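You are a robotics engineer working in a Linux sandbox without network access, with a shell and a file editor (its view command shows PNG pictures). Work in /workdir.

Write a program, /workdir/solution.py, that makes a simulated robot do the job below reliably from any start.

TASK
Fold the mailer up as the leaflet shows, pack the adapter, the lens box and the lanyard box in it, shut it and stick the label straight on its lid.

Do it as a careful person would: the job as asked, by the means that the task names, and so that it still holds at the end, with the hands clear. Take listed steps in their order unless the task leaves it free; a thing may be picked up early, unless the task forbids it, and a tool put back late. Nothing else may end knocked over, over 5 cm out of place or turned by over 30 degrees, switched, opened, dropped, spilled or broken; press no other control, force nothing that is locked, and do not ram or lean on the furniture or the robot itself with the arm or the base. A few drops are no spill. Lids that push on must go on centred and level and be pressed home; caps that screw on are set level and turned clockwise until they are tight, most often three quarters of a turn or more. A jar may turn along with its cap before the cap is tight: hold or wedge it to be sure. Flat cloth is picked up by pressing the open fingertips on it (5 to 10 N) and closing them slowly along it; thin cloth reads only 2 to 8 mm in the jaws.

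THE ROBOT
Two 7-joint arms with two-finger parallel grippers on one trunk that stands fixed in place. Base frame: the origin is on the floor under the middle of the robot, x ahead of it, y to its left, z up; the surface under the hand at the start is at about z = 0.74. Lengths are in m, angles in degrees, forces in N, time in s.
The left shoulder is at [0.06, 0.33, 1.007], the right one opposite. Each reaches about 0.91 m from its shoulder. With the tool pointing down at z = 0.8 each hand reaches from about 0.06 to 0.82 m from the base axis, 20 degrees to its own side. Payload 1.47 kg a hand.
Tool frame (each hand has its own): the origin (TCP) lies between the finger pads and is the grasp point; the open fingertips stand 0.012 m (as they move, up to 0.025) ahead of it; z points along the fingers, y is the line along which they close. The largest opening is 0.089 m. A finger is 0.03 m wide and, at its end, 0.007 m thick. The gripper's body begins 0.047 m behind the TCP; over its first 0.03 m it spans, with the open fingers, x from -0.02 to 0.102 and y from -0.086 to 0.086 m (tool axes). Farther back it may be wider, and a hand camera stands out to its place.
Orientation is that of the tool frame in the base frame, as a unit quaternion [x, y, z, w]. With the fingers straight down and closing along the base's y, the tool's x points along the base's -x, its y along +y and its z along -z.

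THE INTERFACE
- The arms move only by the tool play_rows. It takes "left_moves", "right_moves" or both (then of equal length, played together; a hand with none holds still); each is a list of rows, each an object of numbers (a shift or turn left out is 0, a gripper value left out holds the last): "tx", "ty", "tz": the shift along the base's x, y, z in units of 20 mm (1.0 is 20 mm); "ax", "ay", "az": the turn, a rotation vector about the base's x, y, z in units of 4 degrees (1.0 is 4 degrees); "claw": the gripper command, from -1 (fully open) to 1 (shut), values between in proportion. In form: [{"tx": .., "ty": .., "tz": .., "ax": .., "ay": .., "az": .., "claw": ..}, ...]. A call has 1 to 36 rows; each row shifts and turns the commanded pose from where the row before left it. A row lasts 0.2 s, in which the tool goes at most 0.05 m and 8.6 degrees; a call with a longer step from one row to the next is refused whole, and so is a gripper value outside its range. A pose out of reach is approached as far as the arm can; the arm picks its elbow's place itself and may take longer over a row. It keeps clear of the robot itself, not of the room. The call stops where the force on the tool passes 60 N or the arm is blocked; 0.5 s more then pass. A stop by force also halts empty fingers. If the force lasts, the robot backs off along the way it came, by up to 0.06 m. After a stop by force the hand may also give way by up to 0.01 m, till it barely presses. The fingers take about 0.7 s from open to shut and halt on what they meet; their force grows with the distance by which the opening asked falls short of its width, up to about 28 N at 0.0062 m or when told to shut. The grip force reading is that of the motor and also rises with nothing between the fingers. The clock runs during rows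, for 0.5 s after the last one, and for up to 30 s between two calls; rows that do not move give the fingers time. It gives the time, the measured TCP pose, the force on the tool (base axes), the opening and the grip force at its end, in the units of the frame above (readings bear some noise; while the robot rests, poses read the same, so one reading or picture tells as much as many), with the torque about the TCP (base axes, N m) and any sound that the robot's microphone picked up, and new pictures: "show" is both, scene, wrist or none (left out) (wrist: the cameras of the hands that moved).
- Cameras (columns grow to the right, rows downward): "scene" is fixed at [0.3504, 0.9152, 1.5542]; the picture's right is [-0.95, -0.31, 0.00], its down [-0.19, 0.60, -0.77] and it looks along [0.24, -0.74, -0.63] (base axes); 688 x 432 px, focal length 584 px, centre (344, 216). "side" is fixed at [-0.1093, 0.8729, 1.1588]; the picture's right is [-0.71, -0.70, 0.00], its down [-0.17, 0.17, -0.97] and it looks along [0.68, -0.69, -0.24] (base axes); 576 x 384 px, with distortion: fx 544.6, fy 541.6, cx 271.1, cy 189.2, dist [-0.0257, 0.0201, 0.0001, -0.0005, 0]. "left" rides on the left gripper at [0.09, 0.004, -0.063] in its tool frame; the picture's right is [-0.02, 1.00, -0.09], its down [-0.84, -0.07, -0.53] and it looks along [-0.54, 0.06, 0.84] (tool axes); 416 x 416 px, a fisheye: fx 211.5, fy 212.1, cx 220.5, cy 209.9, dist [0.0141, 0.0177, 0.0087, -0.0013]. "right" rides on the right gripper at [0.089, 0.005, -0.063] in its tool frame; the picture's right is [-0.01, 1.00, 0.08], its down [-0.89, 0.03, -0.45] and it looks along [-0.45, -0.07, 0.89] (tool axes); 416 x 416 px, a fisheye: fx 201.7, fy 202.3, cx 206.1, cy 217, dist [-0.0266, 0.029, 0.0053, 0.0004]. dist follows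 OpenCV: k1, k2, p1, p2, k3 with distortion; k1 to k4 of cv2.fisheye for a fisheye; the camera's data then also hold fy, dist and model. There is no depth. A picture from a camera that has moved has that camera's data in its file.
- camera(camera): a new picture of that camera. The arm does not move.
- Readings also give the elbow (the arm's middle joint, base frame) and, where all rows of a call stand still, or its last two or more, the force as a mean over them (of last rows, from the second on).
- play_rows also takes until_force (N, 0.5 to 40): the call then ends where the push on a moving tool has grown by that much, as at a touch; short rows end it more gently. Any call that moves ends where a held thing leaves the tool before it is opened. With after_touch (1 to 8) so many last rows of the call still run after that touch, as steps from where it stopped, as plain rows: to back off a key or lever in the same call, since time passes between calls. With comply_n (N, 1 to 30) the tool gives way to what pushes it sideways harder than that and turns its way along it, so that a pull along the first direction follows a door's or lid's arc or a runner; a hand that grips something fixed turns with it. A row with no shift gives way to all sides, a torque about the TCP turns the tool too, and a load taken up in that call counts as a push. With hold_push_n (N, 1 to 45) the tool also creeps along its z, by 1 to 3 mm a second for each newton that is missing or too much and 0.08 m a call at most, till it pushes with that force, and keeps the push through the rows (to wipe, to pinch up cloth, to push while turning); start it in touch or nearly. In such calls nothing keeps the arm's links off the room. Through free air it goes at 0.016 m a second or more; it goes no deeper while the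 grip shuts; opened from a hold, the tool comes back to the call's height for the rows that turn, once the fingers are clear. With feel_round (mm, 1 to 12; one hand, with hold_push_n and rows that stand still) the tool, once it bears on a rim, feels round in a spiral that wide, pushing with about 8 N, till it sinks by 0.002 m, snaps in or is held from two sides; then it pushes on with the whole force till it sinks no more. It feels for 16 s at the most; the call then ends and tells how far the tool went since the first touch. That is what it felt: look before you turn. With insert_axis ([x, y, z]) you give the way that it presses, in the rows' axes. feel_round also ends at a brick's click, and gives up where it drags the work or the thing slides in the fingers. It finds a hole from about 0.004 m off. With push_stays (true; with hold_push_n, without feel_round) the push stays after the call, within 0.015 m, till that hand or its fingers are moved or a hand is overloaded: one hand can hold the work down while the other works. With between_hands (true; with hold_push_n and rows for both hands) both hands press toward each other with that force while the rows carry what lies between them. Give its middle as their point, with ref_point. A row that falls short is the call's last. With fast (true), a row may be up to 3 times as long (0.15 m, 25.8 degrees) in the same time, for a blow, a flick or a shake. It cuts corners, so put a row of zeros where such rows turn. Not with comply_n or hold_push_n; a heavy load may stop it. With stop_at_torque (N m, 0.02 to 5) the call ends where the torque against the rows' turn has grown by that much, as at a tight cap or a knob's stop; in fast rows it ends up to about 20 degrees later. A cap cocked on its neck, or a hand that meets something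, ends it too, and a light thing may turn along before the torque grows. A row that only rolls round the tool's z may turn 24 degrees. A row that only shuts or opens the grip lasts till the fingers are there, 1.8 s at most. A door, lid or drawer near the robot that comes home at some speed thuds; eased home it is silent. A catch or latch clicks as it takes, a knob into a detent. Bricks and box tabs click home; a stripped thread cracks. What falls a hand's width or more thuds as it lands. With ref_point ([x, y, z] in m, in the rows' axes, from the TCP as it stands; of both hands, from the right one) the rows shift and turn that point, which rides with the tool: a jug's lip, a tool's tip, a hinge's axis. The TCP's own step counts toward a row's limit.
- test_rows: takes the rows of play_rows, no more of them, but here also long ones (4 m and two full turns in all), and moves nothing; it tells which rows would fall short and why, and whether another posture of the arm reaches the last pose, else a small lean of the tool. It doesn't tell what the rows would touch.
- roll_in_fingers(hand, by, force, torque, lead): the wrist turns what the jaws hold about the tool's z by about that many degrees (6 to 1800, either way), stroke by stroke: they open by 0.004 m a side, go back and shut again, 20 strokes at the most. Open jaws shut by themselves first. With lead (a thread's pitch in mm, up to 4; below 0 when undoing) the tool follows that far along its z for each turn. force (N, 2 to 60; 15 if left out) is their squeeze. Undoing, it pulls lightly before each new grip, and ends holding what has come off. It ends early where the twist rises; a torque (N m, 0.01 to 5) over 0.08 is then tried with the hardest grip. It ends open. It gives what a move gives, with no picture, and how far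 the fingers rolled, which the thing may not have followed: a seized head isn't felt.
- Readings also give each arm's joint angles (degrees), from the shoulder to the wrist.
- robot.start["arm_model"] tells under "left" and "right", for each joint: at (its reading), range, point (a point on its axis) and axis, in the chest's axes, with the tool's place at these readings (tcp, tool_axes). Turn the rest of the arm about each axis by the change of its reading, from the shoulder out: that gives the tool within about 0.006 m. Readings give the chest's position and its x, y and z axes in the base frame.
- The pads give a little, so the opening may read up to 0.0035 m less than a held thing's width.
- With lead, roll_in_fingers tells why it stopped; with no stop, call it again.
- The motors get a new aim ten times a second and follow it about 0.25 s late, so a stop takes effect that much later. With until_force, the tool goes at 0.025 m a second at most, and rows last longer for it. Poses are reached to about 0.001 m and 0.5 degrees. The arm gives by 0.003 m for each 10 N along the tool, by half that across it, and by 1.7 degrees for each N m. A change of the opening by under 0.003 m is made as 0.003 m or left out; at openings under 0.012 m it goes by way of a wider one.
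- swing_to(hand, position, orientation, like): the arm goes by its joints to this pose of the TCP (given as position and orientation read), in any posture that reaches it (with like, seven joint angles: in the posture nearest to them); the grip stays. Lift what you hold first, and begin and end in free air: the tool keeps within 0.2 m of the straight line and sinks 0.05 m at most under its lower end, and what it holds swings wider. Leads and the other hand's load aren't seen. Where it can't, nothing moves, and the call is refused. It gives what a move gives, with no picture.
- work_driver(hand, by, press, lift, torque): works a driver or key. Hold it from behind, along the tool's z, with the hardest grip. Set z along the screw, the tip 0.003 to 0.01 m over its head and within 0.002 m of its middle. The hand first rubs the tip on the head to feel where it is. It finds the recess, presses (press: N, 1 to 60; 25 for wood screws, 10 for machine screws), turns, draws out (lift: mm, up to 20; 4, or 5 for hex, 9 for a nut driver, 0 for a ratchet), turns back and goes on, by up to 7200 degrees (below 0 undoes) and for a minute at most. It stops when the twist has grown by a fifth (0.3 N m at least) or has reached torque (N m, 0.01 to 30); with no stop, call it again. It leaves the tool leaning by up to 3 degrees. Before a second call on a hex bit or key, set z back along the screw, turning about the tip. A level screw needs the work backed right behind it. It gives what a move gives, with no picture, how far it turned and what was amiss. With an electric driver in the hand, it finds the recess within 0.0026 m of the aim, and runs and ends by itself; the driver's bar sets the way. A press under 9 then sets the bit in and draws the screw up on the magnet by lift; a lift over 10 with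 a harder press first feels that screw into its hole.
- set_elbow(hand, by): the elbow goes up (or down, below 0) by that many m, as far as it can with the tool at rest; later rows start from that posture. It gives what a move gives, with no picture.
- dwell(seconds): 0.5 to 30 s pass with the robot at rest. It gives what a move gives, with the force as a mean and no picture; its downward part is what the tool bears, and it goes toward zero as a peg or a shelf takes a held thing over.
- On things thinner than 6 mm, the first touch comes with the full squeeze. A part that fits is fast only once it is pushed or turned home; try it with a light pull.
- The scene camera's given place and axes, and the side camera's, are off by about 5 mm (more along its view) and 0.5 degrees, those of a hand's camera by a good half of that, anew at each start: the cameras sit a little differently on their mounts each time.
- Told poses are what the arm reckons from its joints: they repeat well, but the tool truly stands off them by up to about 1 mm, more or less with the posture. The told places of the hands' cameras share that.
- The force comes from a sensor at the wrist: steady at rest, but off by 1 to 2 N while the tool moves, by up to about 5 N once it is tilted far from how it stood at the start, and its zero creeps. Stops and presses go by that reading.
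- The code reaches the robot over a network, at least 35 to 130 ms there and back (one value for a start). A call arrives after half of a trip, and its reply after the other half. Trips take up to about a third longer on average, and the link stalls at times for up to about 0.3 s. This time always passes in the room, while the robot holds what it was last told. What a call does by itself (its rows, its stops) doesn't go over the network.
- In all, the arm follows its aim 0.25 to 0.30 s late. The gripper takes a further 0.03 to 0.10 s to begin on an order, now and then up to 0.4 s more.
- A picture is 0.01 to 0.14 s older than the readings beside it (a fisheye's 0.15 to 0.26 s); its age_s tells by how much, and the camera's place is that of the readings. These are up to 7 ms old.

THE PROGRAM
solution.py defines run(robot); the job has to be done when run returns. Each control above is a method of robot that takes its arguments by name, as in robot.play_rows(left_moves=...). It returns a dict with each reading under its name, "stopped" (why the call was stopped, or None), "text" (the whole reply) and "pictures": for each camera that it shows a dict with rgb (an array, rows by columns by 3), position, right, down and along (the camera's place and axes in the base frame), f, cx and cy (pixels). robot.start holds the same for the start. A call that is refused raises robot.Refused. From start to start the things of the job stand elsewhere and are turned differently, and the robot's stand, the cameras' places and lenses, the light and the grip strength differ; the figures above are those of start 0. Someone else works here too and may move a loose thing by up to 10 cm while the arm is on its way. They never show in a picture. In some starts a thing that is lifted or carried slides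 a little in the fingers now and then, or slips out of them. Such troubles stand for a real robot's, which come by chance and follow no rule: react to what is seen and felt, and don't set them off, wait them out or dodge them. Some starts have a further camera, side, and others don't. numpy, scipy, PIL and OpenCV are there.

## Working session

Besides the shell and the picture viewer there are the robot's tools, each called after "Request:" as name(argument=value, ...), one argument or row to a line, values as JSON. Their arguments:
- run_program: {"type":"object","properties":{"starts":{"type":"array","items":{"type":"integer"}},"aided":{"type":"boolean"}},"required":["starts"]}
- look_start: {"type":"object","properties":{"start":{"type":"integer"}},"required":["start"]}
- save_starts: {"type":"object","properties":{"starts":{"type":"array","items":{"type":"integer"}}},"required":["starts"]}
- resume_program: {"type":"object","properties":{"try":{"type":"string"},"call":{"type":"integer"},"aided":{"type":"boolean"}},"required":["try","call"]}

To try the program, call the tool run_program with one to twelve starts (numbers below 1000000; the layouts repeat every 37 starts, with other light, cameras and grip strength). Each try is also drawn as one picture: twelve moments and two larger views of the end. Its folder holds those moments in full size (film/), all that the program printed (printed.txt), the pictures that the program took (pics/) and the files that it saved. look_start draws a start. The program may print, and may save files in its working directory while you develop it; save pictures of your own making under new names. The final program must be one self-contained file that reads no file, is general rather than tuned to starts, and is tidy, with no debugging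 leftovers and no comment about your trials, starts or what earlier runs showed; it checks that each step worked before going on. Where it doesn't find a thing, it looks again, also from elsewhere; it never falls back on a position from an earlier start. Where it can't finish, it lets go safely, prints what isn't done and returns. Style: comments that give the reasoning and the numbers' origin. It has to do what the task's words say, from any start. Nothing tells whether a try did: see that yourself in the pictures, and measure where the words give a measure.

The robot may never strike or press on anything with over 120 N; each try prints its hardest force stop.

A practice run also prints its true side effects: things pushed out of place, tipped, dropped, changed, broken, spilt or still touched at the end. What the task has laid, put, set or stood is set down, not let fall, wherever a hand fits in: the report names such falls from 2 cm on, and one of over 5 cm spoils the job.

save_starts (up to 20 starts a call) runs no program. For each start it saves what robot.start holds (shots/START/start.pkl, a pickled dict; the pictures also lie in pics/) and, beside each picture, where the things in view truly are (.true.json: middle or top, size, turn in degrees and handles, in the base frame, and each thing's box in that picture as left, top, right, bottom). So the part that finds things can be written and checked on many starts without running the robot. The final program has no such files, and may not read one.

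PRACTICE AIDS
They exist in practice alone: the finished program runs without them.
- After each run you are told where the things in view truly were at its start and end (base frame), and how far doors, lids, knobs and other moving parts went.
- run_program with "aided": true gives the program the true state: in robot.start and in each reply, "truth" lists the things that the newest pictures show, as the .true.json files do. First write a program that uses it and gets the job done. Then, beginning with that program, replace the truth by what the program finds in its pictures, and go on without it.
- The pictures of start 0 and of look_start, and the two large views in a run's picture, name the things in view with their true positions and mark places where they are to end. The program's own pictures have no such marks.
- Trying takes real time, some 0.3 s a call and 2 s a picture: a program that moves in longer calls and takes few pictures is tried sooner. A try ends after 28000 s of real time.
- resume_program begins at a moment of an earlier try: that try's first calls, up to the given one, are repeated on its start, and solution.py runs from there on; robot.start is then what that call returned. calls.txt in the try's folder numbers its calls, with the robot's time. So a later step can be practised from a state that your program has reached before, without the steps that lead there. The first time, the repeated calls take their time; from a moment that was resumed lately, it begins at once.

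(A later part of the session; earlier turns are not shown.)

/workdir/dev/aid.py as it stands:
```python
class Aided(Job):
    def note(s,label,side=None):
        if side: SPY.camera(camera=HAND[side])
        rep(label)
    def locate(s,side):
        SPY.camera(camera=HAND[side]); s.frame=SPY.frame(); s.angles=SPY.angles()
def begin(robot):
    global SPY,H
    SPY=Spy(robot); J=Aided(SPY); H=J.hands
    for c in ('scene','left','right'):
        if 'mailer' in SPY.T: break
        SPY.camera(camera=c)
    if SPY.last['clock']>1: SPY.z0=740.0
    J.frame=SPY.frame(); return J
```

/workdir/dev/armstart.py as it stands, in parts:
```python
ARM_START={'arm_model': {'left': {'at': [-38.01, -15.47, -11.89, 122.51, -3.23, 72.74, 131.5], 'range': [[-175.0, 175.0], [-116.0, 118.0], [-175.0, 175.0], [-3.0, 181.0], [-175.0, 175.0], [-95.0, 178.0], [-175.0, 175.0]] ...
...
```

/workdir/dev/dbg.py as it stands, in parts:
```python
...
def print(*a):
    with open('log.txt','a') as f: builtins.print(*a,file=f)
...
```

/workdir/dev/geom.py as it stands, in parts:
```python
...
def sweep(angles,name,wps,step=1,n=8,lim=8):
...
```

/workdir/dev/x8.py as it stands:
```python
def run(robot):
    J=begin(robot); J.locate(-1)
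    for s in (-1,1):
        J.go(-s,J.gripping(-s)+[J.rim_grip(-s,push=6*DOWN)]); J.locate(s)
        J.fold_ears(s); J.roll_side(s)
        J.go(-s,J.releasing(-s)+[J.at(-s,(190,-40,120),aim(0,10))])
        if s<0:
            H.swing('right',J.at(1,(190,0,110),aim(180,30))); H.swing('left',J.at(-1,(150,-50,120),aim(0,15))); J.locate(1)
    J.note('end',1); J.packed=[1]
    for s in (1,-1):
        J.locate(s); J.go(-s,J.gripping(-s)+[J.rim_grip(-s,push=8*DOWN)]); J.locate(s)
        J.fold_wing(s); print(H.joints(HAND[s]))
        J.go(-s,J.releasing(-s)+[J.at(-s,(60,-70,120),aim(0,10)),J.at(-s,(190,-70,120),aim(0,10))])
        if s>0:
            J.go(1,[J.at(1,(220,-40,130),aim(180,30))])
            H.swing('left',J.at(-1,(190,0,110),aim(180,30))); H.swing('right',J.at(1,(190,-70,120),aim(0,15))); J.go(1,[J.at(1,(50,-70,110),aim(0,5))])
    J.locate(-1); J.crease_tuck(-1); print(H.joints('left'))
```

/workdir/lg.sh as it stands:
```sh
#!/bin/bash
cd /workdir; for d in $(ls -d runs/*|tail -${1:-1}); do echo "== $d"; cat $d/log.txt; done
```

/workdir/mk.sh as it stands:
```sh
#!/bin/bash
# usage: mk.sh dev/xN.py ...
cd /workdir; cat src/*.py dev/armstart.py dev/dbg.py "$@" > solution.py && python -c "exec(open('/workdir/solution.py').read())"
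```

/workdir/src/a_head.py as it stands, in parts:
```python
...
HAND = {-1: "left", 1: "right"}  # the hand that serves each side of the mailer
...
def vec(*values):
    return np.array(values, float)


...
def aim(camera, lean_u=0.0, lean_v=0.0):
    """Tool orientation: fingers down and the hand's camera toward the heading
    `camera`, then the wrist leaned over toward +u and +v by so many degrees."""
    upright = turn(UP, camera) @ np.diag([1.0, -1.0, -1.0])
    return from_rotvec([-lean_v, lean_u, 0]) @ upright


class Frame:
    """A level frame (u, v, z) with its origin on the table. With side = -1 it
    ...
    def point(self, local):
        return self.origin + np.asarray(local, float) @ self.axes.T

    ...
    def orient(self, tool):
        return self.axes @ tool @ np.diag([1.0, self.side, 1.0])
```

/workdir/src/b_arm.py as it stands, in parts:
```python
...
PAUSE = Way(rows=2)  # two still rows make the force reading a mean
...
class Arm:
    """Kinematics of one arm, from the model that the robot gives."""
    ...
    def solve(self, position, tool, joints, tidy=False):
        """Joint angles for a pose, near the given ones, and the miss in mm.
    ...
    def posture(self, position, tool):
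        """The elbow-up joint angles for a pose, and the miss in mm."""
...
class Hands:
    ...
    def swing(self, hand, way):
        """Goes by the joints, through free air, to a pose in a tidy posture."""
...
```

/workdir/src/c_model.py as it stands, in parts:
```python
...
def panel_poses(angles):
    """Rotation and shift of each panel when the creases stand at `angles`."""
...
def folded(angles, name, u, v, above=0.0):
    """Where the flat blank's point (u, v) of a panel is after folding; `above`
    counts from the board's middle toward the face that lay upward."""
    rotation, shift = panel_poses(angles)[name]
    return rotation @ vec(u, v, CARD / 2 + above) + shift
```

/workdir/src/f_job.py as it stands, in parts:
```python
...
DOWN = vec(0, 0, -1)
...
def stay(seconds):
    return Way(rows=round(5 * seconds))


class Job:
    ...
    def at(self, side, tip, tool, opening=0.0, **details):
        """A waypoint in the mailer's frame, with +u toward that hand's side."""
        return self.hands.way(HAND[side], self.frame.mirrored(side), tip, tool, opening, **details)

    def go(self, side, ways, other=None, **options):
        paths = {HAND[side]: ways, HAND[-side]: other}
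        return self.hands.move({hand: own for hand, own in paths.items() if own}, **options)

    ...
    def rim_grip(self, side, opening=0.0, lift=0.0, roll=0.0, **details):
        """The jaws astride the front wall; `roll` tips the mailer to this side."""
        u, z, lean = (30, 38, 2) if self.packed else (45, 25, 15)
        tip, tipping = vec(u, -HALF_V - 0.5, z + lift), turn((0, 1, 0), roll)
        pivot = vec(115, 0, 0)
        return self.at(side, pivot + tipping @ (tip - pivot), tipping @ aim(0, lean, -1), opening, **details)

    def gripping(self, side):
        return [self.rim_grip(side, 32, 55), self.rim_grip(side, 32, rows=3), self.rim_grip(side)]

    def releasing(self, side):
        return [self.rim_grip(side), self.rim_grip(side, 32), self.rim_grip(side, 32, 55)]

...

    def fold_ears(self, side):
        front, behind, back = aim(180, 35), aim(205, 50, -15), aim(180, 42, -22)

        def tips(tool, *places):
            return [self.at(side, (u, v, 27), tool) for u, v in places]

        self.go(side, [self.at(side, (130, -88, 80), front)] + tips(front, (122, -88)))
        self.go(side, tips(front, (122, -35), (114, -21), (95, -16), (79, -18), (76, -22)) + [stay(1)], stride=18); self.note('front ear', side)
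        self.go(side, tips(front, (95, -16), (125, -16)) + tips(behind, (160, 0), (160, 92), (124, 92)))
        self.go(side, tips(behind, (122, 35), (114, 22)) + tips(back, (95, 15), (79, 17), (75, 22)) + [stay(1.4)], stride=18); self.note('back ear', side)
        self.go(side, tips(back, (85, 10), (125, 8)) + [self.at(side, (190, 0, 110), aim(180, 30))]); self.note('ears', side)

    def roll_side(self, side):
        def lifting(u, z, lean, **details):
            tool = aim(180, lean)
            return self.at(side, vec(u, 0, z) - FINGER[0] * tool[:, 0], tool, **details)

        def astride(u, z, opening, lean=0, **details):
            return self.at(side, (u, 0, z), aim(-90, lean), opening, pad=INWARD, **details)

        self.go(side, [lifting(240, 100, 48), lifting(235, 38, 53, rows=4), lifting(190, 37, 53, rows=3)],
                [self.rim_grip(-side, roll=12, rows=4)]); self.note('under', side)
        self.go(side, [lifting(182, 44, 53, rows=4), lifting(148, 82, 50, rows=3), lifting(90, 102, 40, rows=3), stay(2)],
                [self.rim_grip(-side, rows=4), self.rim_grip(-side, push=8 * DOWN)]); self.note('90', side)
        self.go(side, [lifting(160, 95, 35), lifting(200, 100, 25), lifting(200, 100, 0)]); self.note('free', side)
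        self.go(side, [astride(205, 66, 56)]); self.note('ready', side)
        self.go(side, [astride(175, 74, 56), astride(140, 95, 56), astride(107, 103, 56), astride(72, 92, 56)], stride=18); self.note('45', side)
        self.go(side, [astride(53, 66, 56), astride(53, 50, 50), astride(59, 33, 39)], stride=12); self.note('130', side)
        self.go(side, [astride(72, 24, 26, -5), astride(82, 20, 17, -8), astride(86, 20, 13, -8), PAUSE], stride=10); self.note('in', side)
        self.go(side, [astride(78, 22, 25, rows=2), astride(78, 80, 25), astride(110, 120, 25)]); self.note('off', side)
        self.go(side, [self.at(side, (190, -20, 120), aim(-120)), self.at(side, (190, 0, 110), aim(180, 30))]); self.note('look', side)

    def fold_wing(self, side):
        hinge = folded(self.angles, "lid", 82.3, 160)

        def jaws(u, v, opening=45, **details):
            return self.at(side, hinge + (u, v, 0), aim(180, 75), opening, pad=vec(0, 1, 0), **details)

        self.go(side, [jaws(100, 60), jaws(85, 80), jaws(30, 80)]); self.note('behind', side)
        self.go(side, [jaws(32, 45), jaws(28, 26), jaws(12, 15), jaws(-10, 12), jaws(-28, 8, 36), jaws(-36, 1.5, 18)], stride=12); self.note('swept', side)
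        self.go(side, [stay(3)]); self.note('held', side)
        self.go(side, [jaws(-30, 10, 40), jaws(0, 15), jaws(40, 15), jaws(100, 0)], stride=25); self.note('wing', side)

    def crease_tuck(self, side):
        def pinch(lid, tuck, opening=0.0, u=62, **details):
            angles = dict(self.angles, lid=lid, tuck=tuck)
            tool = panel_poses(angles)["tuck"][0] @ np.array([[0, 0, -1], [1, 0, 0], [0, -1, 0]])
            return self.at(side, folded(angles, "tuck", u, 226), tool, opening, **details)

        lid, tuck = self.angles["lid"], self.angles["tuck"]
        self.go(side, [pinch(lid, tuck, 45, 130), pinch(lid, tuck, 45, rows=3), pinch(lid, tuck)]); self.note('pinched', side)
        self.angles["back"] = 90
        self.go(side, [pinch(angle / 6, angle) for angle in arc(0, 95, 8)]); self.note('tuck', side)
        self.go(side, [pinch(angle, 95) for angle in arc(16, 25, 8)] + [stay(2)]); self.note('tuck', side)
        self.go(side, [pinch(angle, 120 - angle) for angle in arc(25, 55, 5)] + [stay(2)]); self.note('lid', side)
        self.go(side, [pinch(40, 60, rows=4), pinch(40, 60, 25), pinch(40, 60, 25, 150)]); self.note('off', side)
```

```bash
cd /workdir
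cat > dev/t.py <<'E'
exec(open('/workdir/dev/geom.py').read())
exec(open('/workdir/dev/armstart.py').read())
def T(u,v,z=24,lean=(35,0),h=180): return ((u,v,z),aim(h,*lean),0)
for l,h,end in (((55,-12),180,(73,30,26)),((55,-12),195,(73,28,26)),((50,-20),170,(72,29,26)),((55,-15),165,(72,30,26))):
  for B in (80,86):
    A={'front':88,'back':B,'right back ear':120,'right front ear':90}
    print('B',B,l,h,end=' ')
    sweep(A,'right back ear',[T(*end,l,h)],lim=12,n=1,step=1)
for side in (-1,1):
  arm=Arm(ARM_START,HAND[side])
  for O in ((510,-25),(410,0),(600,-80)):
    F=Frame([*O,740],-92,side); q=None
    for lid,tuck in ((0,0),(8,45),(16,95),(55,65)):
        A={'back':90,'lid':lid,'tuck':tuck}
        tool=F.orient(panel_poses(A)['tuck'][0]@np.array([[0,0,-1],[-1,0,0],[0,1,0]])); p=F.point(folded(A,'tuck',62,226))-24*tool[:,2]
        q,e=arm.posture(p,tool) if q is None else arm.solve(p,tool,q); print(side,O,q,round(e,1))
E
python dev/t.py | sed 's/finger[-+]\/\(table\|base\|right outer\|right top\|right inner\) [0-9]*,\? \?//g' | cut -c1-260
```

```text
B 80 (55, -12) 180 (73, 30, 26) right back ear 148 | body/right wing 0, finger+/right back ear 1, finger-/right back ear 5, finger+/back 8, link+/right wing 11, 
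B 86 (55, -12) 180 (73, 30, 26) right back ear 155 | body/right wing 0, finger+/right back ear 1, finger+/back 6, finger-/right back ear 6, link+/right wing 8, 
B 80 (55, -12) 195 (73, 28, 26) right back ear 141 | body/right wing 0, link+/right wing 0, finger+/right back ear 1, finger-/right back ear 5, finger+/back 7, 
B 86 (55, -12) 195 (73, 28, 26) right back ear 146 | body/right wing 0, finger+/right back ear 1, link+/right wing 2, finger+/back 4, finger-/right back ear 6, 
B 80 (50, -20) 170 (72, 29, 26) right back ear 150 | finger+/right back ear 1, body/right wing 3, finger-/right back ear 5, link-/right front ear 11, 
B 86 (50, -20) 170 (72, 29, 26) right back ear 156 | body/right wing 0, finger+/right back ear 1, finger-/right back ear 5, finger+/back 10, link-/right front ear 11, link+/right wing 12
B 80 (55, -15) 165 (72, 30, 26) right back ear 153 | finger+/right back ear 1, finger-/right back ear 5, body/right wing 8, finger+/back 11
B 86 (55, -15) 165 (72, 30, 26) right back ear 161 | finger+/right back ear 1, finger-/right back ear 6, finger+/back 7, body/right wing 7, 
-1 (510, -25) [  2.4  33.9   0.4 111.4  90.5  89.4  34.7] 0.0
-1 (510, -25) [  2.5  30.8   0.4 119.3  90.6  89.5 -23.1] 0.0
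-1 (510, -25) [  2.6  33.9   0.3 121.   90.7  89.5 -85.9] 0.0
-1 (510, -25) [   2.6   35.7    0.3  127.7   90.8   89.6 -103.4] 0.0
-1 (410, 0) [ -0.6  20.9   0.3 132.8  87.8  91.   26.3] 0.0
-1 (410, 0) [ -1.   18.7   0.4 139.6  87.5  90.8 -31.3] 0.0
-1 (410, 0) [ -1.3  23.2   0.7 140.7  87.3  90.5 -94.9] 0.0
-1 (410, 0) [  -1.5   27.6    0.5  145.8   87.    90.1 -113.4] 0.1
-1 (600, -80) [ 7.7 48.2  0.5 86.8 94.  85.5 44.7] 0.0
-1 (600, -80) [  8.4  43.8   0.1  96.8  94.9  85.9 -13.8] 0.0
-1 (600, -80) [  9.2  45.8  -0.8  99.3  95.8  86.7 -76.2] 0.0
-1 (600, -80) [  9.6  45.6  -0.5 107.7  96.6  87.1 -93.4] 0.0
1 (510, -25) [ -3.9  30.8   0.4 116.6  88.6  90.7  32.6] 0.0
1 (510, -25) [ -4.2  28.    0.5 124.1  88.4  90.6 -25.1] 0.0
1 (510, -25) [ -4.4  31.3   0.8 125.7  88.2  90.3 -88. ] 0.0
1 (510, -25) [  -4.5   33.7    0.7  132.    88.    90.1 -105.7] 0.0
1 (410, 0) [ -0.7  18.    0.3 137.4  91.3  89.3  24.6] 0.0
1 (410, 0) [ -0.5  16.    0.2 144.   91.5  89.4 -32.9] 0.0
1 (410, 0) [ -0.3  20.9   0.1 145.   91.7  89.6 -96.9] 0.0
1 (410, 0) [  -0.2   26.1    0.1  149.7   91.9   89.8 -115.8] 0.1
1 (600, -80) [-9.2 44.5  0.4 93.2 84.6 94.4 42.1] 0.0
1 (600, -80) [-10.3  40.6   1.1 102.4  83.6  93.9 -16.2] 0.0
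1 (600, -80) [-11.4  42.8   2.2 104.7  82.6  92.9 -78.6] 0.0
1 (600, -80) [-11.9  43.1   1.9 112.6  81.7  92.3 -95.8] 0.0
```

```bash
cd /workdir && python - <<'E'
import re
s=open('src/f_job.py').read()
a=s.index("    def fold_ears"); b=s.index("    def roll_side")
s=s[:a]+'''    def fold_ears(self, side):
        front, behind, back = aim(180, 35), aim(205, 50, -15), aim(165, 55, -15)

        def tips(tool, *places):
            return [self.at(side, (u, v, 26), tool) for u, v in places]

        self.go(side, [self.at(side, (130, -88, 80), front)] + tips(front, (122, -88)))
        self.go(side, tips(front, (122, -35), (114, -21), (95, -16), (79, -18), (73, -25)) + [stay(2.4)], stride=18); self.note('front ear', side)
        self.go(side, tips(front, (125, -22)) + tips(behind, (160, 0), (160, 92), (124, 92)))
        self.go(side, tips(behind, (122, 35), (114, 22)) + tips(back, (95, 17), (79, 21), (72, 29)) + [stay(2.4)], stride=18); self.note('back ear', side)
        self.go(side, tips(back, (90, 24), (130, 24)) + [self.at(side, (190, 0, 110), aim(180, 30))]); self.note('ears', side)

'''+s[b:]
a=s.index("    def fold_wing"); b=s.index("    def crease_tuck")
s=s[:a]+'''    def fold_wing(self, side):
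        rest = folded(self.angles, "lid", 82.3, 155)[1]

        def jaws(u, v, z, opening=45, **details):
            return self.at(side, (u, v, z), aim(180, 80), opening, pad=vec(0, -1, 0), **details)

        self.go(side, [jaws(185, rest, 100), jaws(165, rest + 32, 86), jaws(114, rest + 32, 86)]); self.note('behind', side)
        self.go(side, [jaws(114, 26, 86), jaws(106, 16, 88), jaws(92, rest - 32, 95)], stride=12); self.note('90', side)
        self.go(side, [jaws(72, rest - 28, 103, 40), jaws(56, rest - 22, 106, 28), jaws(48, rest - 14, 106, 16)], stride=12); self.note('swept', side)
        self.go(side, [stay(3)]); self.note('held', side)
        self.go(side, [jaws(56, rest - 30, 106, 40), jaws(90, rest - 32, 106), jaws(190, rest - 40, 110)], stride=25); self.note('wing', side)

'''+s[b:]
s=s.replace("np.array([[0, 0, -1], [1, 0, 0], [0, -1, 0]])","np.array([[0, 0, -1], [-1, 0, 0], [0, 1, 0]])")
s=s.replace('''        self.go(side, [pinch(lid, tuck, 45, 130), pinch''','''        self.hands.swing(HAND[side], self.at(side, (180, 40, 220), aim(0, 80)))
        self.go(side, [pinch(lid, tuck, 45, 130), pinch''')
open('src/f_job.py','w').write(s)
E
./mk.sh dev/aid.py dev/x8.py
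```

```text
(no output)
```

Request:
resume_program(
  try="021_start0",
  call=40,
  aided=true,
)

```text
start 0: the program ran to its end; ended at 255 s after 107 calls; force stops 0; side effects: none; picture: runs/023_start0/film.png
truly, at the start (base frame, m): mailer middle [0.585, -0.047, 0.741], turned -89.0 degrees; adapter middle [0.747, 0.438, 0.756], turned 23.0 degrees; mailer inside top [0.589, -0.047, 0.743], turned -89.0 degrees; lens box middle [0.664, 0.383, 0.754], turned 123.0 degrees; lanyard box middle [0.58, 0.317, 0.752], turned 15.0 degrees; label middle [0.601, -0.356, 0.815], turned -122.0 degrees; mailer front wall middle [0.509, -0.048, 0.741], turned to 0.0 degrees (shut 90.0, open 0.0); mailer right outer wall middle [0.586, -0.169, 0.741], turned to -0.0 degrees (shut 90.0, open 0.0); mailer right front ear middle [0.512, -0.158, 0.741], turned to -0.0 degrees (shut 90.0, open 0.0); mailer back wall middle [0.66, -0.045, 0.741], turned to -0.0 degrees (shut 90.0, open 0.0); mailer right wall top middle [0.587, -0.201, 0.741], turned to -0.0 degrees (shut 90.0, open 0.0); mailer right back ear middle [0.66, -0.155, 0.741], turned to 0.0 degrees (shut 90.0, open 0.0); mailer right inner wall middle [0.587, -0.233, 0.741], turned to -0.0 degrees (shut 90.0, open 0.0); mailer left front ear middle [0.509, 0.062, 0.741], turned to -0.0 degrees (shut 90.0, open 0.0); mailer left outer wall middle [0.583, 0.076, 0.741], turned to -0.0 degrees (shut 90.0, open 0.0); mailer lid middle [0.734, -0.044, 0.741], turned to -0.0 degrees (shut 90.0, open 0.0)
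truly, at the end (base frame, m): mailer middle [0.475, 0.03, 0.741], turned -106.0 degrees; adapter middle [0.747, 0.438, 0.756], turned 23.0 degrees; mailer inside top [0.479, 0.029, 0.743], turned -106.0 degrees; lens box middle [0.664, 0.383, 0.754], turned 123.0 degrees; lanyard box middle [0.58, 0.317, 0.752], turned 15.0 degrees; label middle [0.603, -0.355, 0.815], turned -123.0 degrees; mailer left wall top middle [0.5, 0.117, 0.8], turned to 73.1 degrees (shut 90.0, open 0.0); mailer left lid wing middle [0.543, 0.117, 0.837], turned to 13.9 degrees (shut 90.0, open 0.0); mailer left front ear middle [0.474, 0.124, 0.769], turned to 89.4 degrees (shut 90.0, open 0.0); mailer left inner wall middle [0.499, 0.113, 0.773], turned to 105.9 degrees (shut 90.0, open 0.0); mailer left outer wall middle [0.501, 0.12, 0.77], turned to 89.7 degrees (shut 90.0, open 0.0); mailer left back ear middle [0.533, 0.107, 0.773], turned to 89.7 degrees (shut 90.0, open 0.0); mailer tuck flap middle [0.481, 0.029, 0.888], turned to 54.1 degrees (shut 90.0, open 0.0); mailer lid middle [0.52, 0.018, 0.839], turned to 35.9 degrees (shut 90.0, open 0.0); mailer front wall middle [0.43, 0.043, 0.77], turned to 88.4 degrees (shut 90.0, open 0.0); mailer right wall top middle [0.439, -0.097, 0.787], turned to 51.5 degrees (shut 90.0, open 0.0)
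truly, parts that move: mailer front wall turns from 90 (shut) to 0 (open) degrees: 0 at the start, 0 to 90.7 on the way, 88.4 at the end; mailer right outer wall turns from 90 (shut) to 0 (open) degrees: -0 at the start, -0 to 90.5 on the way, 49.6 at the end; mailer right front ear turns from 90 (shut) to 0 (open) degrees: -0 at the start, -19.6 to 150.4 on the way, 85.7 at the end; mailer back wall turns from 90 (shut) to 0 (open) degrees: -0 at the start, -0 to 81.9 on the way, 73.4 at the end; mailer right wall top turns from 90 (shut) to 0 (open) degrees: -0 at the start, -0.3 to 97.7 on the way, 51.5 at the end; mailer right back ear turns from 90 (shut) to 0 (open) degrees: 0 at the start, -11.1 to 132.7 on the way, 73.1 at the end; mailer right inner wall turns from 90 (shut) to 0 (open) degrees: -0 at the start, -0 to 64.9 on the way, 53.4 at the end; mailer left front ear turns from 90 (shut) to 0 (open) degrees: -0 at the start, -19.6 to 151.5 on the way, 89.4 at the end
```

```bash
cd /workdir && ./lg.sh | grep -v ' free \| ready \| off L\| under \| 45 L' | cut -c1-250
```

```text
== runs/023_start0
6 80.7 front ear L [-74 -25  26] w0 [-0.7  0.9 -0.3] R [ 43 -47  25] w3 [ 0.6 -1.2  7. ] M[0.506, -0.027, 0.741] y-92.0 t0 B=82 F=89 LBE=-11 LFE=152 LLW=1 RFE=-20
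9 89.3 back ear L [-74  27  26] w0 [-0.9 -0.8  0.3] R [ 44 -47  25] w3 [ 0.8 -0.8  5.4] M[0.506, -0.028, 0.741] y-93.0 t0 B=74 F=89 LBE=138 LFE=84 LLW=1 LWT=1 RFE=-20
11 91.3 ears L [-191   -1  110] w0 [ 0.3 -0.1 -0.1] R [ 43 -47  25] w3 [-0.7 -0.6  5. ] M[0.506, -0.027, 0.741] y-92.0 t0 B=74 F=89 LLW=1 LWT=1 RBE=-11 RFE=-20
15 98.7 90 L [-104   -2   94] w0 [-0.6 -0.2  0.4] R [ 43 -48  25] w3 [ 1.3 -1.8  8.9] M[0.508, -0.029, 0.741] y-92.0 t0 B=74 F=89 LBE=88 LFE=89 LIW=5 LLW=1 LOW=87 LWT=6 RFE=-20
23 108.4 130 L [-79  -1  35] w39 [0.7 0.6 2.3] R [ 43 -47  25] w3 [ 0.5 -0.5  6.6] M[0.507, -0.029, 0.741] y-92.0 t0 B=73 F=89 LBE=90 LFE=90 LIW=54 LLW=1 LOW=90 LWT=81 RFE=-20
25 110.6 in L [-92   0  25] w13 [ 2.1 -0.2  6.2] R [ 43 -47  24] w3 [-0.6 -0.3  6. ] M[0.507, -0.029, 0.741] y-92.0 t0 B=72 F=89 LBE=90 LFE=90 LIW=102 LLW=1 LOW=90 LWT=78 RFE=-20
29 115.9 look L [-191    0  111] w0 [ 0.  -0.5  0.3] R [ 43 -47  24] w3 [-1.2 -0.5  6.2] M[0.507, -0.029, 0.741] y-92.0 t0 B=72 F=89 LFE=89 LLW=1 LWT=78 RBE=-9 RFE=-20 RWT=1
38 137.4 front ear L [-44 -47  25] w3 [-2.  -1.5  8.1] R [ 74 -24  26] w0 [0.9 0.7 0.3] M[0.507, -0.029, 0.741] y-92.0 t0 F=89 LBE=89 LFE=89 LIW=102 LOW=90 LWT=78 RBE=-9 RFE=150 RWT=1
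41 147.2 back ear L [-45 -46  25] w3 [ 0.2 -0.2  6.1] R [73 27 27] w0 [ 0.8 -1.4  0.1] M[0.508, -0.029, 0.741] y-91.0 t0 F=89 LFE=89 LIW=102 LOW=90 LWT=78 RBE=133 RFE=86 RLW=1 RWT=1
43 149.0 ears L [-44 -47  25] w3 [ 0.5 -0.6  6.5] R [192   1 110] w0 [-0.2 -0.3  0.2] M[0.508, -0.029, 0.741] y-92.0 t0 B=65 F=89 LBE=89 LFE=89 LIW=102 LOW=90 LWT=78 RIW=1 RLW=1 RWT=1
47 156.3 90 L [-45 -47  25] w3 [ 0.1 -1.3  8.8] R [101   0  94] w0 [ 0.6 -0.3 -0.4] M[0.508, -0.03, 0.741] y-92.0 t0 F=88 LFE=89 LIW=102 LOW=90 LWT=78 RBE=88 RFE=89 RIW=5 ROW=88 RWT=6
55 166.1 130 L [-45 -48  25] w3 [-0.2 -0.5  7.6] R [78 -2 35] w39 [0.1 0.4 3.1] M[0.509, -0.03, 0.741] y-92.0 t0 F=88 LFE=89 LIW=102 LOW=90 LWT=78 RBE=89 RFE=89 RIW=33 ROW=89 RWT=98
57 167.7 in L [-44 -48  25] w3 [ 0.2 -0.3  7.5] R [86 -1 30] w22 [-4.3 -3.7 14.9] M[0.509, -0.029, 0.741] y-92.0 t0 F=88 LFE=89 LIW=102 LOW=90 LWT=78 RBE=90 RFE=94 RIW=65 ROW=90 RWT=95
61 173.7 look L [-45 -48  24] w3 [ 0.9 -0.4  7.5] R [190  -1 111] w0 [ 0.4 -0.7 -0.1] M[0.508, -0.03, 0.741] y-92.0 t0 B=65 F=88 LBE=89 LFE=89 LIW=102 LOW=90 LWT=78 RIW=47 RLW=1 RWT=52
63 176.4 end L [-189  -40  121] w0 [-0.1 -0.5  0.7] R [191   0 111] w0 [ 0.1 -0.3  0.1] M[0.507, -0.029, 0.741] y-92.0 t0 LFE=89 LIW=102 LOW=90 LWT=78 RBE=73 RFE=86 RIW=47 RLW=1 ROW=51 RWT=52
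68 183.3 behind L [-30 -48  38] w3 [-0.8 -1.3  8.2] R [115 146  87] w45 [ 0.4 -0.7 -0.2] M[0.508, -0.029, 0.741] y-92.0 t0 B=65 F=89 LBE=89 LFE=89 LIW=102 LOW=90 LWT=78 RBE=73 RFE=86 RLW=1
70 187.8 90 L [-30 -48  38] w3 [-0.3  0.6  5.6] R [92 81 96] w45 [ 0.1 -0.9 -0.1] M[0.508, -0.029, 0.742] y-92.0 t1 F=89 LBE=90 LFE=89 LIW=102 LOW=90 LWT=77 RBE=73 RIW=47 RLW=14 RWT=52
72 189.5 swept L [-29 -48  38] w3 [-3.2  0.4  6. ] R [ 60  84 107] w16 [ 6.3 -1.1  0.4] M[0.51, -0.024, 0.741] y-90.0 t0 F=88 LFE=89 LIW=102 LOW=90 LWT=77 RBE=73 RIW=47 RLW=15
74 193.3 held L [-29 -48  38] w3 [-4.1  0.   6.9] R [ 59  84 107] w16 [ 5.9 -0.6  0.3] M[0.51, -0.024, 0.741] y-90.0 t0 F=88 LFE=89 LIW=102 LOW=90 LWT=77 RBE=73 RIW=47 RLW=15
76 196.3 wing L [-29 -48  38] w3 [-1.6 -0.5  6.6] R [190  74 111] w46 [ 0.4 -0.5 -0.5] M[0.508, -0.028, 0.741] y-92.0 t0 B=70 F=88 LBE=89 LFE=89 LIW=102 LOW=90 LWT=77 RFE=86 RLW=20 RWT=52
[ -70.2   69.7   65.2  110.7   21.    54.8 -118.9]
86 218.5 behind L [-116  137   86] w45 [-0.4 -0.9  0.3] R [ 29 -48  38] w3 [ 0.  -0.7  8. ] M[0.509, -0.029, 0.741] y-92.0 t0 B=70 F=89 LBE=89 LFE=89 LIW=102 LLW=1 RBE=73 RFE=86 RIW=47 ROW=50 RWT=52
88 221.9 90 L [-100   77   95] w45 [-0.4 -0.8  0.3] R [ 24 -47  33] w3 [-0.1 -0.5  0. ] M[0.506, -0.036, 0.743] y-92.0 t2 B=74 F=91 LBE=90 LIW=103 LLW=14 LOW=90 LWT=76 RFE=86 RIW=47 ROW=50
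90 223.6 swept L [-59  79 107] w16 [-2.5 -0.9  0.9] R [ 24 -47  33] w3 [ 1.7 -0.   0.1] M[0.507, -0.037, 0.742] y-93.0 t0 B=74 F=89 LBE=90 LLW=12 LWT=76 RFE=86 RIW=47 ROW=50
92 227.2 held L [-59  78 107] w16 [-2.6 -0.8  0.8] R [ 24 -47  33] w3 [2.4 0.  0.2] M[0.507, -0.037, 0.742] y-93.0 t0 B=73 F=89 LBE=90 LLW=13 LWT=76 RFE=86 RIW=47 ROW=50
94 229.5 wing L [-198   67  111] w46 [-0.2 -0.9  0.6] R [ 23 -48  33] w3 [-0.3 -0.3  0.1] M[0.507, -0.036, 0.742] y-92.0 t0 B=73 F=89 LFE=89 LIW=103 LLW=14 RBE=73 RFE=86 RIW=47 ROW=50 RWT=52
[ -15.6   41.5    6.8  103.4   71.3   85.6 -144.4]
99 239.6 pinched L [-62  99 173] w3 [-0.8 -0.7  0.8] R [182 -68 120] w0 [-0.4 -0.3  0. ] M[0.507, -0.036, 0.741] y-92.0 t0 LBE=89 LIW=103 LLW=14 LWT=76 RFE=86 RIW=47 RLW=20 ROW=50 RWT=52
101 245.5 tuck L [-63  11 134] w3 [ 0.3 -0.3  2.3] R [180 -50 120] w0 [-0.1 -0.4  0.2] M[0.489, -0.037, 0.743] y-92.0 t1 LBE=90 LFE=89 LIW=105 LLW=14 LOW=90 LWT=74 lid=28 RIW=47 RLW=20 RWT=51 tuck=97
103 248.5 tuck L [-62   0 125] w3 [ 0.  -0.6  1.6] R [181 -50 120] w0 [-0.1 -0.4  0.2] M[0.489, -0.036, 0.742] y-92.0 t1 LBE=90 LFE=89 LIW=106 LLW=14 LOW=90 LWT=73 lid=37 RIW=47 RLW=20 RWT=51 tuck=98
105 252.6 lid L [-61 -37  95] w3 [ 0.5 -1.7  2.7] R [182 -50 120] w0 [-0.3 -0.3  0.1] M[0.489, -0.035, 0.741] y-92.0 t0 F=88 LBE=90 LFE=89 LIW=106 LLW=14 LOW=90 LWT=73 lid=68 RIW=53 RWT=59 tuck=68
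[-11.8  32.3   3.7 126.7  79.3  91.8 -79.1]
```

```bash
cd /workdir
python - <<'E'
import re
s=open('src/f_job.py').read()
a=s.index("        self.go(side, [astride(53, 66, 56)"); b=s.index("        self.go(side, [self.at(side, (190, -20, 120)")
s=s[:a]+'''        self.go(side, [astride(53, 66, 56, -4), astride(53, 50, 52, -9), astride(59, 33, 44, -14)], stride=12); self.note('130', side)
        self.go(side, [astride(70, 25, 34, -14), astride(77, 26, 24, -10), astride(86, 29, 12.5, -6), PAUSE], stride=5); self.note('in', side)
        self.go(side, [astride(78, 30, 25, rows=2), astride(78, 75, 25), astride(88, 75, 0, -8)]); self.note('up', side)
        self.go(side, [astride(88, 61, 0, -8, rows=2), astride(88, 60, 0, -8, push=18 * DOWN, rows=3), stay(3)]); self.note('home', side)
        self.go(side, [astride(88, 70, 0, -8, rows=2), astride(110, 120, 0)]); self.note('off', side)
'''+s[b:]
s=s.replace('''    def roll_side''','''    def right_back_wall(self, side):
        def tips(*places):
            return [self.at(side, (u, v, 88), aim(180, 70)) for u, v in places]

        self.go(side, tips((165, 40), (160, 115), (105, 115)))
        self.go(side, tips((105, 52)) + [stay(3)], stride=12); self.note('nudged', side)
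        self.go(side, tips((110, 80), (165, 75)) + [self.at(side, (190, 0, 110), aim(180, 30))], stride=20); self.note('left it', side)

    def roll_side''')
s=s.replace("pinch(40, 60, rows=4), pinch(40, 60, 25), pinch(40, 60, 25, 150)","pinch(32, 56, rows=4), pinch(32, 56, 55), pinch(32, 56, 55, 150)")
s=s.replace('rest = folded(self.angles, "lid", 82.3, 155)[1]','start, rest = folded(self.angles, "lid", 82.3, 155)[1], 50')
s=s.replace("jaws(185, rest, 100), jaws(165, rest + 32, 86), jaws(114, rest + 32, 86)","jaws(185, rest, 100), jaws(165, start + 32, 86), jaws(114, start + 32, 86)")
open('src/f_job.py','w').write(s)
E
cat >> dev/aid.py <<'E'
def swap(J,s):
    "s is to work, -s (which worked) to hold"
    J.go(s,J.releasing(s)+[J.at(s,(60,-70,120),aim(0,10)),J.at(s,(190,-70,120),aim(0,10))],[J.at(-s,(220,-40,130),aim(180,30))])
    H.swing(HAND[s],J.at(s,(190,0,110),aim(180,30))); H.swing(HAND[-s],J.at(-s,(190,-70,120),aim(0,15))); J.locate(s); hold(J,s)
def hold(J,s):
    J.go(-s,[J.at(-s,(60,-65,110),aim(0,10),32)]+J.gripping(-s)+[J.rim_grip(-s,push=7*DOWN)]); J.locate(s)
E
cat > dev/x9.py <<'E'
def run(robot):
    J=begin(robot); J.locate(-1); hold(J,-1)
    J.fold_ears(-1); swap(J,1); J.fold_ears(1); J.right_back_wall(1); J.roll_side(1); swap(J,-1); J.roll_side(-1)
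    J.go(1,J.releasing(1)); J.packed=[1]; hold(J,-1)
    J.fold_wing(-1); swap(J,1); J.fold_wing(1)
    J.go(-1,J.releasing(-1)+[J.at(-1,(60,-70,120),aim(0,10)),J.at(-1,(190,-70,120),aim(0,10))])
    J.locate(1); J.crease_tuck(1)
E
./mk.sh dev/aid.py dev/x9.py
```

```text
(no output)
```

Request:
resume_program(
  try="021_start0",
  call=40,
  aided=true,
)

```text
start 0: the program crashed; ended at 266 s after 112 calls; force stops 1, the hardest at 66 N; side effects: none; picture: runs/024_start0/film.png
truly, at the start (base frame, m): mailer middle [0.585, -0.047, 0.741], turned -89.0 degrees; adapter middle [0.747, 0.438, 0.756], turned 23.0 degrees; mailer inside top [0.589, -0.047, 0.743], turned -89.0 degrees; lens box middle [0.664, 0.383, 0.754], turned 123.0 degrees; lanyard box middle [0.58, 0.317, 0.752], turned 15.0 degrees; label middle [0.601, -0.356, 0.815], turned -122.0 degrees; mailer front wall middle [0.509, -0.048, 0.741], turned to 0.0 degrees (shut 90.0, open 0.0); mailer right outer wall middle [0.586, -0.169, 0.741], turned to -0.0 degrees (shut 90.0, open 0.0); mailer right front ear middle [0.512, -0.158, 0.741], turned to -0.0 degrees (shut 90.0, open 0.0); mailer back wall middle [0.66, -0.045, 0.741], turned to -0.0 degrees (shut 90.0, open 0.0); mailer right wall top middle [0.587, -0.201, 0.741], turned to -0.0 degrees (shut 90.0, open 0.0); mailer right back ear middle [0.66, -0.155, 0.741], turned to 0.0 degrees (shut 90.0, open 0.0); mailer right inner wall middle [0.587, -0.233, 0.741], turned to -0.0 degrees (shut 90.0, open 0.0); mailer left front ear middle [0.509, 0.062, 0.741], turned to -0.0 degrees (shut 90.0, open 0.0); mailer left outer wall middle [0.583, 0.076, 0.741], turned to -0.0 degrees (shut 90.0, open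 0.0); mailer lid middle [0.734, -0.044, 0.741], turned to -0.0 degrees (shut 90.0, open 0.0)
truly, at the end (base frame, m): mailer middle [0.504, -0.027, 0.741], turned -92.0 degrees; adapter middle [0.747, 0.438, 0.756], turned 23.0 degrees; lens box middle [0.664, 0.383, 0.754], turned 123.0 degrees; lanyard box middle [0.58, 0.317, 0.752], turned 15.0 degrees; label middle [0.599, -0.354, 0.816], turned -126.0 degrees; mailer right wall top middle [0.499, -0.158, 0.789], turned to 38.7 degrees (shut 90.0, open 0.0); mailer right inner wall middle [0.5, -0.135, 0.807], turned to 59.1 degrees (shut 90.0, open 0.0); mailer right lid wing middle [0.593, -0.134, 0.833], turned to -1.5 degrees (shut 90.0, open 0.0); mailer left wall top middle [0.509, 0.104, 0.789], turned to 34.5 degrees (shut 90.0, open 0.0); mailer left inner wall middle [0.508, 0.08, 0.807], turned to 64.1 degrees (shut 90.0, open 0.0); mailer right outer wall middle [0.5, -0.14, 0.763], turned to 49.6 degrees (shut 90.0, open 0.0); mailer right back ear middle [0.541, -0.123, 0.774], turned to 78.0 degrees (shut 90.0, open 0.0); mailer left front ear middle [0.479, 0.066, 0.77], turned to 83.8 degrees (shut 90.0, open 0.0); mailer right front ear middle [0.472, -0.118, 0.77], turned to 86.0 degrees (shut 90.0, open 0.0); mailer left outer wall middle [0.509, 0.085, 0.763], turned to 49.6 degrees (shut 90.0, open 0.0); mailer left lid wing middle [0.583, 0.06, 0.842], turned to 66.4 degrees (shut 90.0, open 0.0)
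truly, parts that move: mailer front wall turns from 90 (shut) to 0 (open) degrees: 0 at the start, 0 to 93.1 on the way, 88.5 at the end; mailer right outer wall turns from 90 (shut) to 0 (open) degrees: -0 at the start, -0 to 90.4 on the way, 49.6 at the end; mailer right front ear turns from 90 (shut) to 0 (open) degrees: -0 at the start, -19.6 to 150.8 on the way, 86 at the end; mailer back wall turns from 90 (shut) to 0 (open) degrees: -0 at the start, -0 to 93.1 on the way, 63.8 at the end; mailer right wall top turns from 90 (shut) to 0 (open) degrees: -0 at the start, -0.3 to 75.2 on the way, 38.7 at the end; mailer right back ear turns from 90 (shut) to 0 (open) degrees: 0 at the start, -11.1 to 140.8 on the way, 78 at the end; mailer right inner wall turns from 90 (shut) to 0 (open) degrees: -0 at the start, -0 to 113.5 on the way, 59.1 at the end; mailer left front ear turns from 90 (shut) to 0 (open) degrees: -0 at the start, -19.6 to 150.4 on the way, 83.8 at the end
Traceback (most recent call last):
  File "solution.py", line 612, in run
    J.locate(1); J.crease_tuck(1)
                 ~~~~~~~~~~~~~^^^
  File "solution.py", line 533, in crease_tuck
    lid, tuck = self.angles["lid"], self.angles["tuck"]
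                                    ~~~~~~~~~~~^^^^^^^^
KeyError: 'tuck'
```

```bash
cd /workdir && ./lg.sh | grep -v ' free \| ready \| under \| 45 L' | sed 's/ [LR][FB]E=\(89\|90\)//g; s/ [LR][A-Z][A-Z]=1\b//g' | cut -c1-250
```

```text
== runs/024_start0
6 80.9 front ear L [-73 -24  26] w0 [-0.4  0.6 -0.6] R [ 44 -47  25] w3 [ 0.  -0.4  6.6] M[0.505, -0.026, 0.741] y-92.0 t0 B=82 F=89 LBE=-11 LFE=150 RFE=-20
9 91.0 back ear L [-75  27  26] w0 [-1.3 -0.7  0.2] R [ 43 -48  25] w3 [ 0.4 -0.2  6.2] M[0.506, -0.028, 0.741] y-92.0 t0 B=73 F=89 LBE=136 LFE=84 RFE=-20
11 93.0 ears L [-192    0  110] w0 [-0.1 -0.4  0.3] R [ 43 -47  25] w3 [-0.3  0.1  5.9] M[0.505, -0.027, 0.741] y-92.0 t0 B=72 F=89 LFE=84 RBE=-11 RFE=-20
20 114.9 front ear L [-45 -47  23] w3 [-1.1 -0.6  5.9] R [ 73 -24  26] w0 [ 1.   1.1 -0.8] M[0.504, -0.027, 0.741] y-92.0 t0 F=89 LBE=76 LFE=84 RBE=-11 RFE=151
23 124.7 back ear L [-45 -48  23] w3 [0.4 0.2 5. ] R [72 29 26] w0 [ 1.  -1.1  0.1] M[0.505, -0.027, 0.741] y-92.0 t0 B=74 F=89 LBE=76 LFE=84 RBE=141 RFE=86
25 126.6 ears L [-46 -48  23] w3 [0.5 0.  4.8] R [189   0 110] w0 [-0.1 -0.7 -0.5] M[0.505, -0.028, 0.741] y-92.0 t0 B=73 F=89 LBE=76 LFE=84
28 135.5 nudged L [-46 -47  23] w3 [ 0.2 -0.8  5.3] R [104  53  89] w0 [ 0.5  0.1 -0.4] M[0.504, -0.028, 0.741] y-92.0 t0 B=93 F=89 LBE=76 LFE=84 RBE=78 RFE=86 RLW=4
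30 138.1 left it L [-46 -47  23] w3 [ 0.9 -0.4  4.7] R [189   1 110] w0 [ 0.1 -0.3  0.1] M[0.504, -0.028, 0.741] y-92.0 t0 B=84 F=89 LBE=76 LFE=84
34 145.4 90 L [-45 -47  23] w3 [-0.1 -0.   5.6] R [101   0  93] w0 [ 0.8 -0.2 -0.4] M[0.505, -0.027, 0.741] y-92.0 t0 F=89 LBE=76 LFE=84 RIW=5 ROW=89 RWT=6
42 155.1 130 L [-45 -47  23] w3 [-0.7 -0.5  5.3] R [79  0 40] w44 [-0.5 -1.1  2.4] M[0.505, -0.027, 0.741] y-92.0 t0 B=78 F=89 LBE=76 LFE=84 RIW=57 ROW=90 RWT=75
44 157.5 in L [-46 -47  23] w3 [-1.  -1.3  6.3] R [91  1 32] w11 [-0.8  1.1  2.9] M[0.504, -0.027, 0.741] y-92.0 t0 F=89 LBE=76 LFE=84 RIW=114 ROW=90 RWT=66
46 159.8 up L [-45 -48  23] w3 [ 1.3 -0.1  5. ] R [86 -1 77] w0 [ 0.3 -0.4  0.2] M[0.505, -0.028, 0.741] y-92.0 t0 F=89 LBE=76 LFE=84 RBE=78 RFE=86 RIW=63 ROW=53 RWT=41
48 164.4 home L [-46 -48  23] w3 [ 0.4 -0.1  4.7] R [84  0 63] w0 [-2.1  0.2 19.5] M[0.505, -0.028, 0.741] y-92.0 t0 F=89 LBE=76 LFE=84 RBE=84 RFE=86 RIW=80 ROW=53 RWT=38
50 166.0 off L [-45 -47  23] w3 [-1.  -1.3  6.5] R [108   1 121] w0 [-0.1 -0.2 -0.1] M[0.504, -0.028, 0.741] y-92.0 t0 B=79 F=89 LBE=76 LFE=84 RBE=78 RFE=86 RIW=59 RWT=39
52 169.1 look L [-45 -47  23] w3 [ 0.3 -1.   5.6] R [188   0 110] w0 [ 0.  -0.5 -0.1] M[0.504, -0.028, 0.741] y-92.0 t0 B=79 F=89 LBE=76 LFE=84 RIW=59 RWT=39
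62 191.8 90 L [-102    0   93] w0 [-0.5 -0.7  0.2] R [ 44 -48  24] w3 [ 1.2 -0.7  7.6] M[0.504, -0.028, 0.741] y-92.0 t0 F=88 LIW=5 LOW=88 LWT=5 RFE=86 RIW=59 ROW=51
70 201.3 130 L [-79   1  40] w44 [ 0.1 -0.5  2. ] R [ 45 -47  24] w3 [ 0.  -0.2  7.6] M[0.503, -0.027, 0.741] y-92.0 t0 F=89 LIW=67 LOW=90 LWT=67 RFE=86 RIW=59 ROW=51
  [71] STOP stopped in row 7 (left hand): the held thing left the tool; the commanded pose is now the measured one
73 204.8 in L [-91   2  31] w12 [ 1.7 -0.   2.4] R [ 44 -47  24] w3 [-0.9 -2.2  7.9] M[0.502, -0.027, 0.741] y-92.0 t0 F=89 LIW=118 LOW=90 LWT=61 RFE=86 RIW=59 ROW=51
75 206.9 up L [-88   1  75] w0 [-0.2 -0.2  0.4] R [ 44 -47  24] w3 [-0.4 -1.   7. ] M[0.503, -0.027, 0.741] y-92.0 t0 F=88 LBE=76 LFE=85 LIW=68 LOW=53 LWT=36 RFE=86 RIW=59 ROW=50
77 211.6 home L [-86   1  62] w0 [ 1.2 -0.7 20.4] R [ 44 -47  24] w3 [-0.7 -0.3  5.8] M[0.503, -0.027, 0.741] y-92.0 t0 F=88 LBE=83 LFE=84 LIW=84 LOW=51 LWT=36 RFE=86 RIW=59 ROW=50
79 213.0 off L [-110   -1  120] w0 [-0.3 -0.2  0.5] R [ 44 -47  24] w3 [-1.  -0.1  6.1] M[0.503, -0.027, 0.741] y-92.0 t0 B=75 F=88 LIW=64 LWT=35 RBE=78 RFE=86 RIW=59 ROW=50 RWT=39
81 216.1 look L [-190    1  110] w0 [ 0.1 -0.8  0.5] R [ 44 -47  24] w3 [-0.2 -0.9  6.2] M[0.503, -0.027, 0.741] y-92.0 t0 B=75 F=88 LIW=64 LWT=35 RBE=78 RFE=86 RIW=59 ROW=50 RWT=39
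86 223.5 behind L [-114  130   86] w45 [-0.3 -0.9  0.5] R [ 29 -47  37] w3 [-1.8 -0.4  5.5] M[0.504, -0.028, 0.741] y-92.0 t0 B=75 F=89 LBE=76 LFE=85 RBE=78 RFE=86 RIW=59 ROW=50 RWT=39
88 226.4 90 L [-96  41  93] w46 [-3.5  1.  -3. ] R [ 30 -49  38] w3 [ 2.1 -4.1  8.5] M[0.505, -0.028, 0.748] y-92.0 t7 F=93 LBE=80 LFE=88 LIW=65 LLW=37 LOW=52 LWT=35 RFE=88 RIW=59 ROW=48
90 228.1 swept L [-75  30 104] w16 [-13.4  -0.1   0.2] R [ 31 -49  40] w6 [10.8  2.9 12. ] M[0.514, -0.039, 0.752] y-99.0 t8 F=93 LBE=82 LFE=88 LIW=73 LLW=118 LOW=56 LWT=39 RFE=88 RIW=59 ROW=48
92 231.7 held L [-50  44 106] w16 [-1.3 -0.8  0.5] R [ 29 -48  37] w3 [ 1.4 -0.2  6.1] M[0.505, -0.03, 0.742] y-92.0 t0 F=88 LBE=76 LIW=64 LLW=124 LOW=50 LWT=35 RFE=86 RIW=59 ROW=48
94 234.0 wing L [-191   33  110] w46 [-0.2 -0.6  0.4] R [ 29 -48  36] w3 [ 1.2 -0.2  5.8] M[0.504, -0.029, 0.741] y-92.0 t0 B=63 F=88 LFE=84 LIW=64 LWT=35 RBE=78 RFE=86 RIW=59 ROW=48 RWT=39
  [101] STOP stopped in row 9 (right hand): the force on the tool passed its limit at 66 N (the readings are from after the stop); the commanded pose is now the me
102 252.2 behind L [-30 -47  38] w3 [-0.6 -0.4  2.6] R [184  99 101] w45 [ 1.2 -1.5  0.2] M[0.504, -0.028, 0.741] y-92.0 t0 B=65 F=88 LBE=76 LFE=84 LIW=64 LLW=66 LOW=50 LWT=35 RFE=86 RWT=38
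104 255.2 90 L [-29 -47  37] w3 [ 0.2 -0.2  2.1] R [89 40 95] w45 [ 0.5 -0.5 -0.4] M[0.504, -0.028, 0.741] y-92.0 t0 F=88 LFE=84 LIW=64 LOW=50 RBE=78 RFE=86 RIW=59 ROW=49 RWT=39
106 257.0 swept L [-30 -48  37] w3 [-1.   0.3  2.1] R [ 45  42 106] w16 [ 0.4 -0.8 -0.3] M[0.505, -0.028, 0.741] y-92.0 t0 F=88 LFE=84 LIW=64 LOW=50 lid=-1 RBE=78 RFE=86 RIW=59 RLW=-2 ROW=50 RWT=39
108 260.6 held L [-29 -47  37] w3 [-1.8 -1.   4.8] R [ 46  43 106] w16 [ 0.2 -0.6 -0.2] M[0.504, -0.027, 0.741] y-92.0 t0 F=88 LFE=84 LIW=64 LOW=50 lid=-1 RBE=78 RFE=86 RIW=59 RLW=-2 ROW=50 RWT=39
110 262.9 wing L [-30 -47  37] w3 [-0.3 -0.1  1.8] R [188  32 110] w45 [ 0.  -0.5 -0.3] M[0.504, -0.028, 0.741] y-92.0 t0 B=64 F=88 LBE=76 LFE=84 LIW=64 LOW=50 LWT=34 RFE=86 RIW=59 RLW=-2 RWT=39
```

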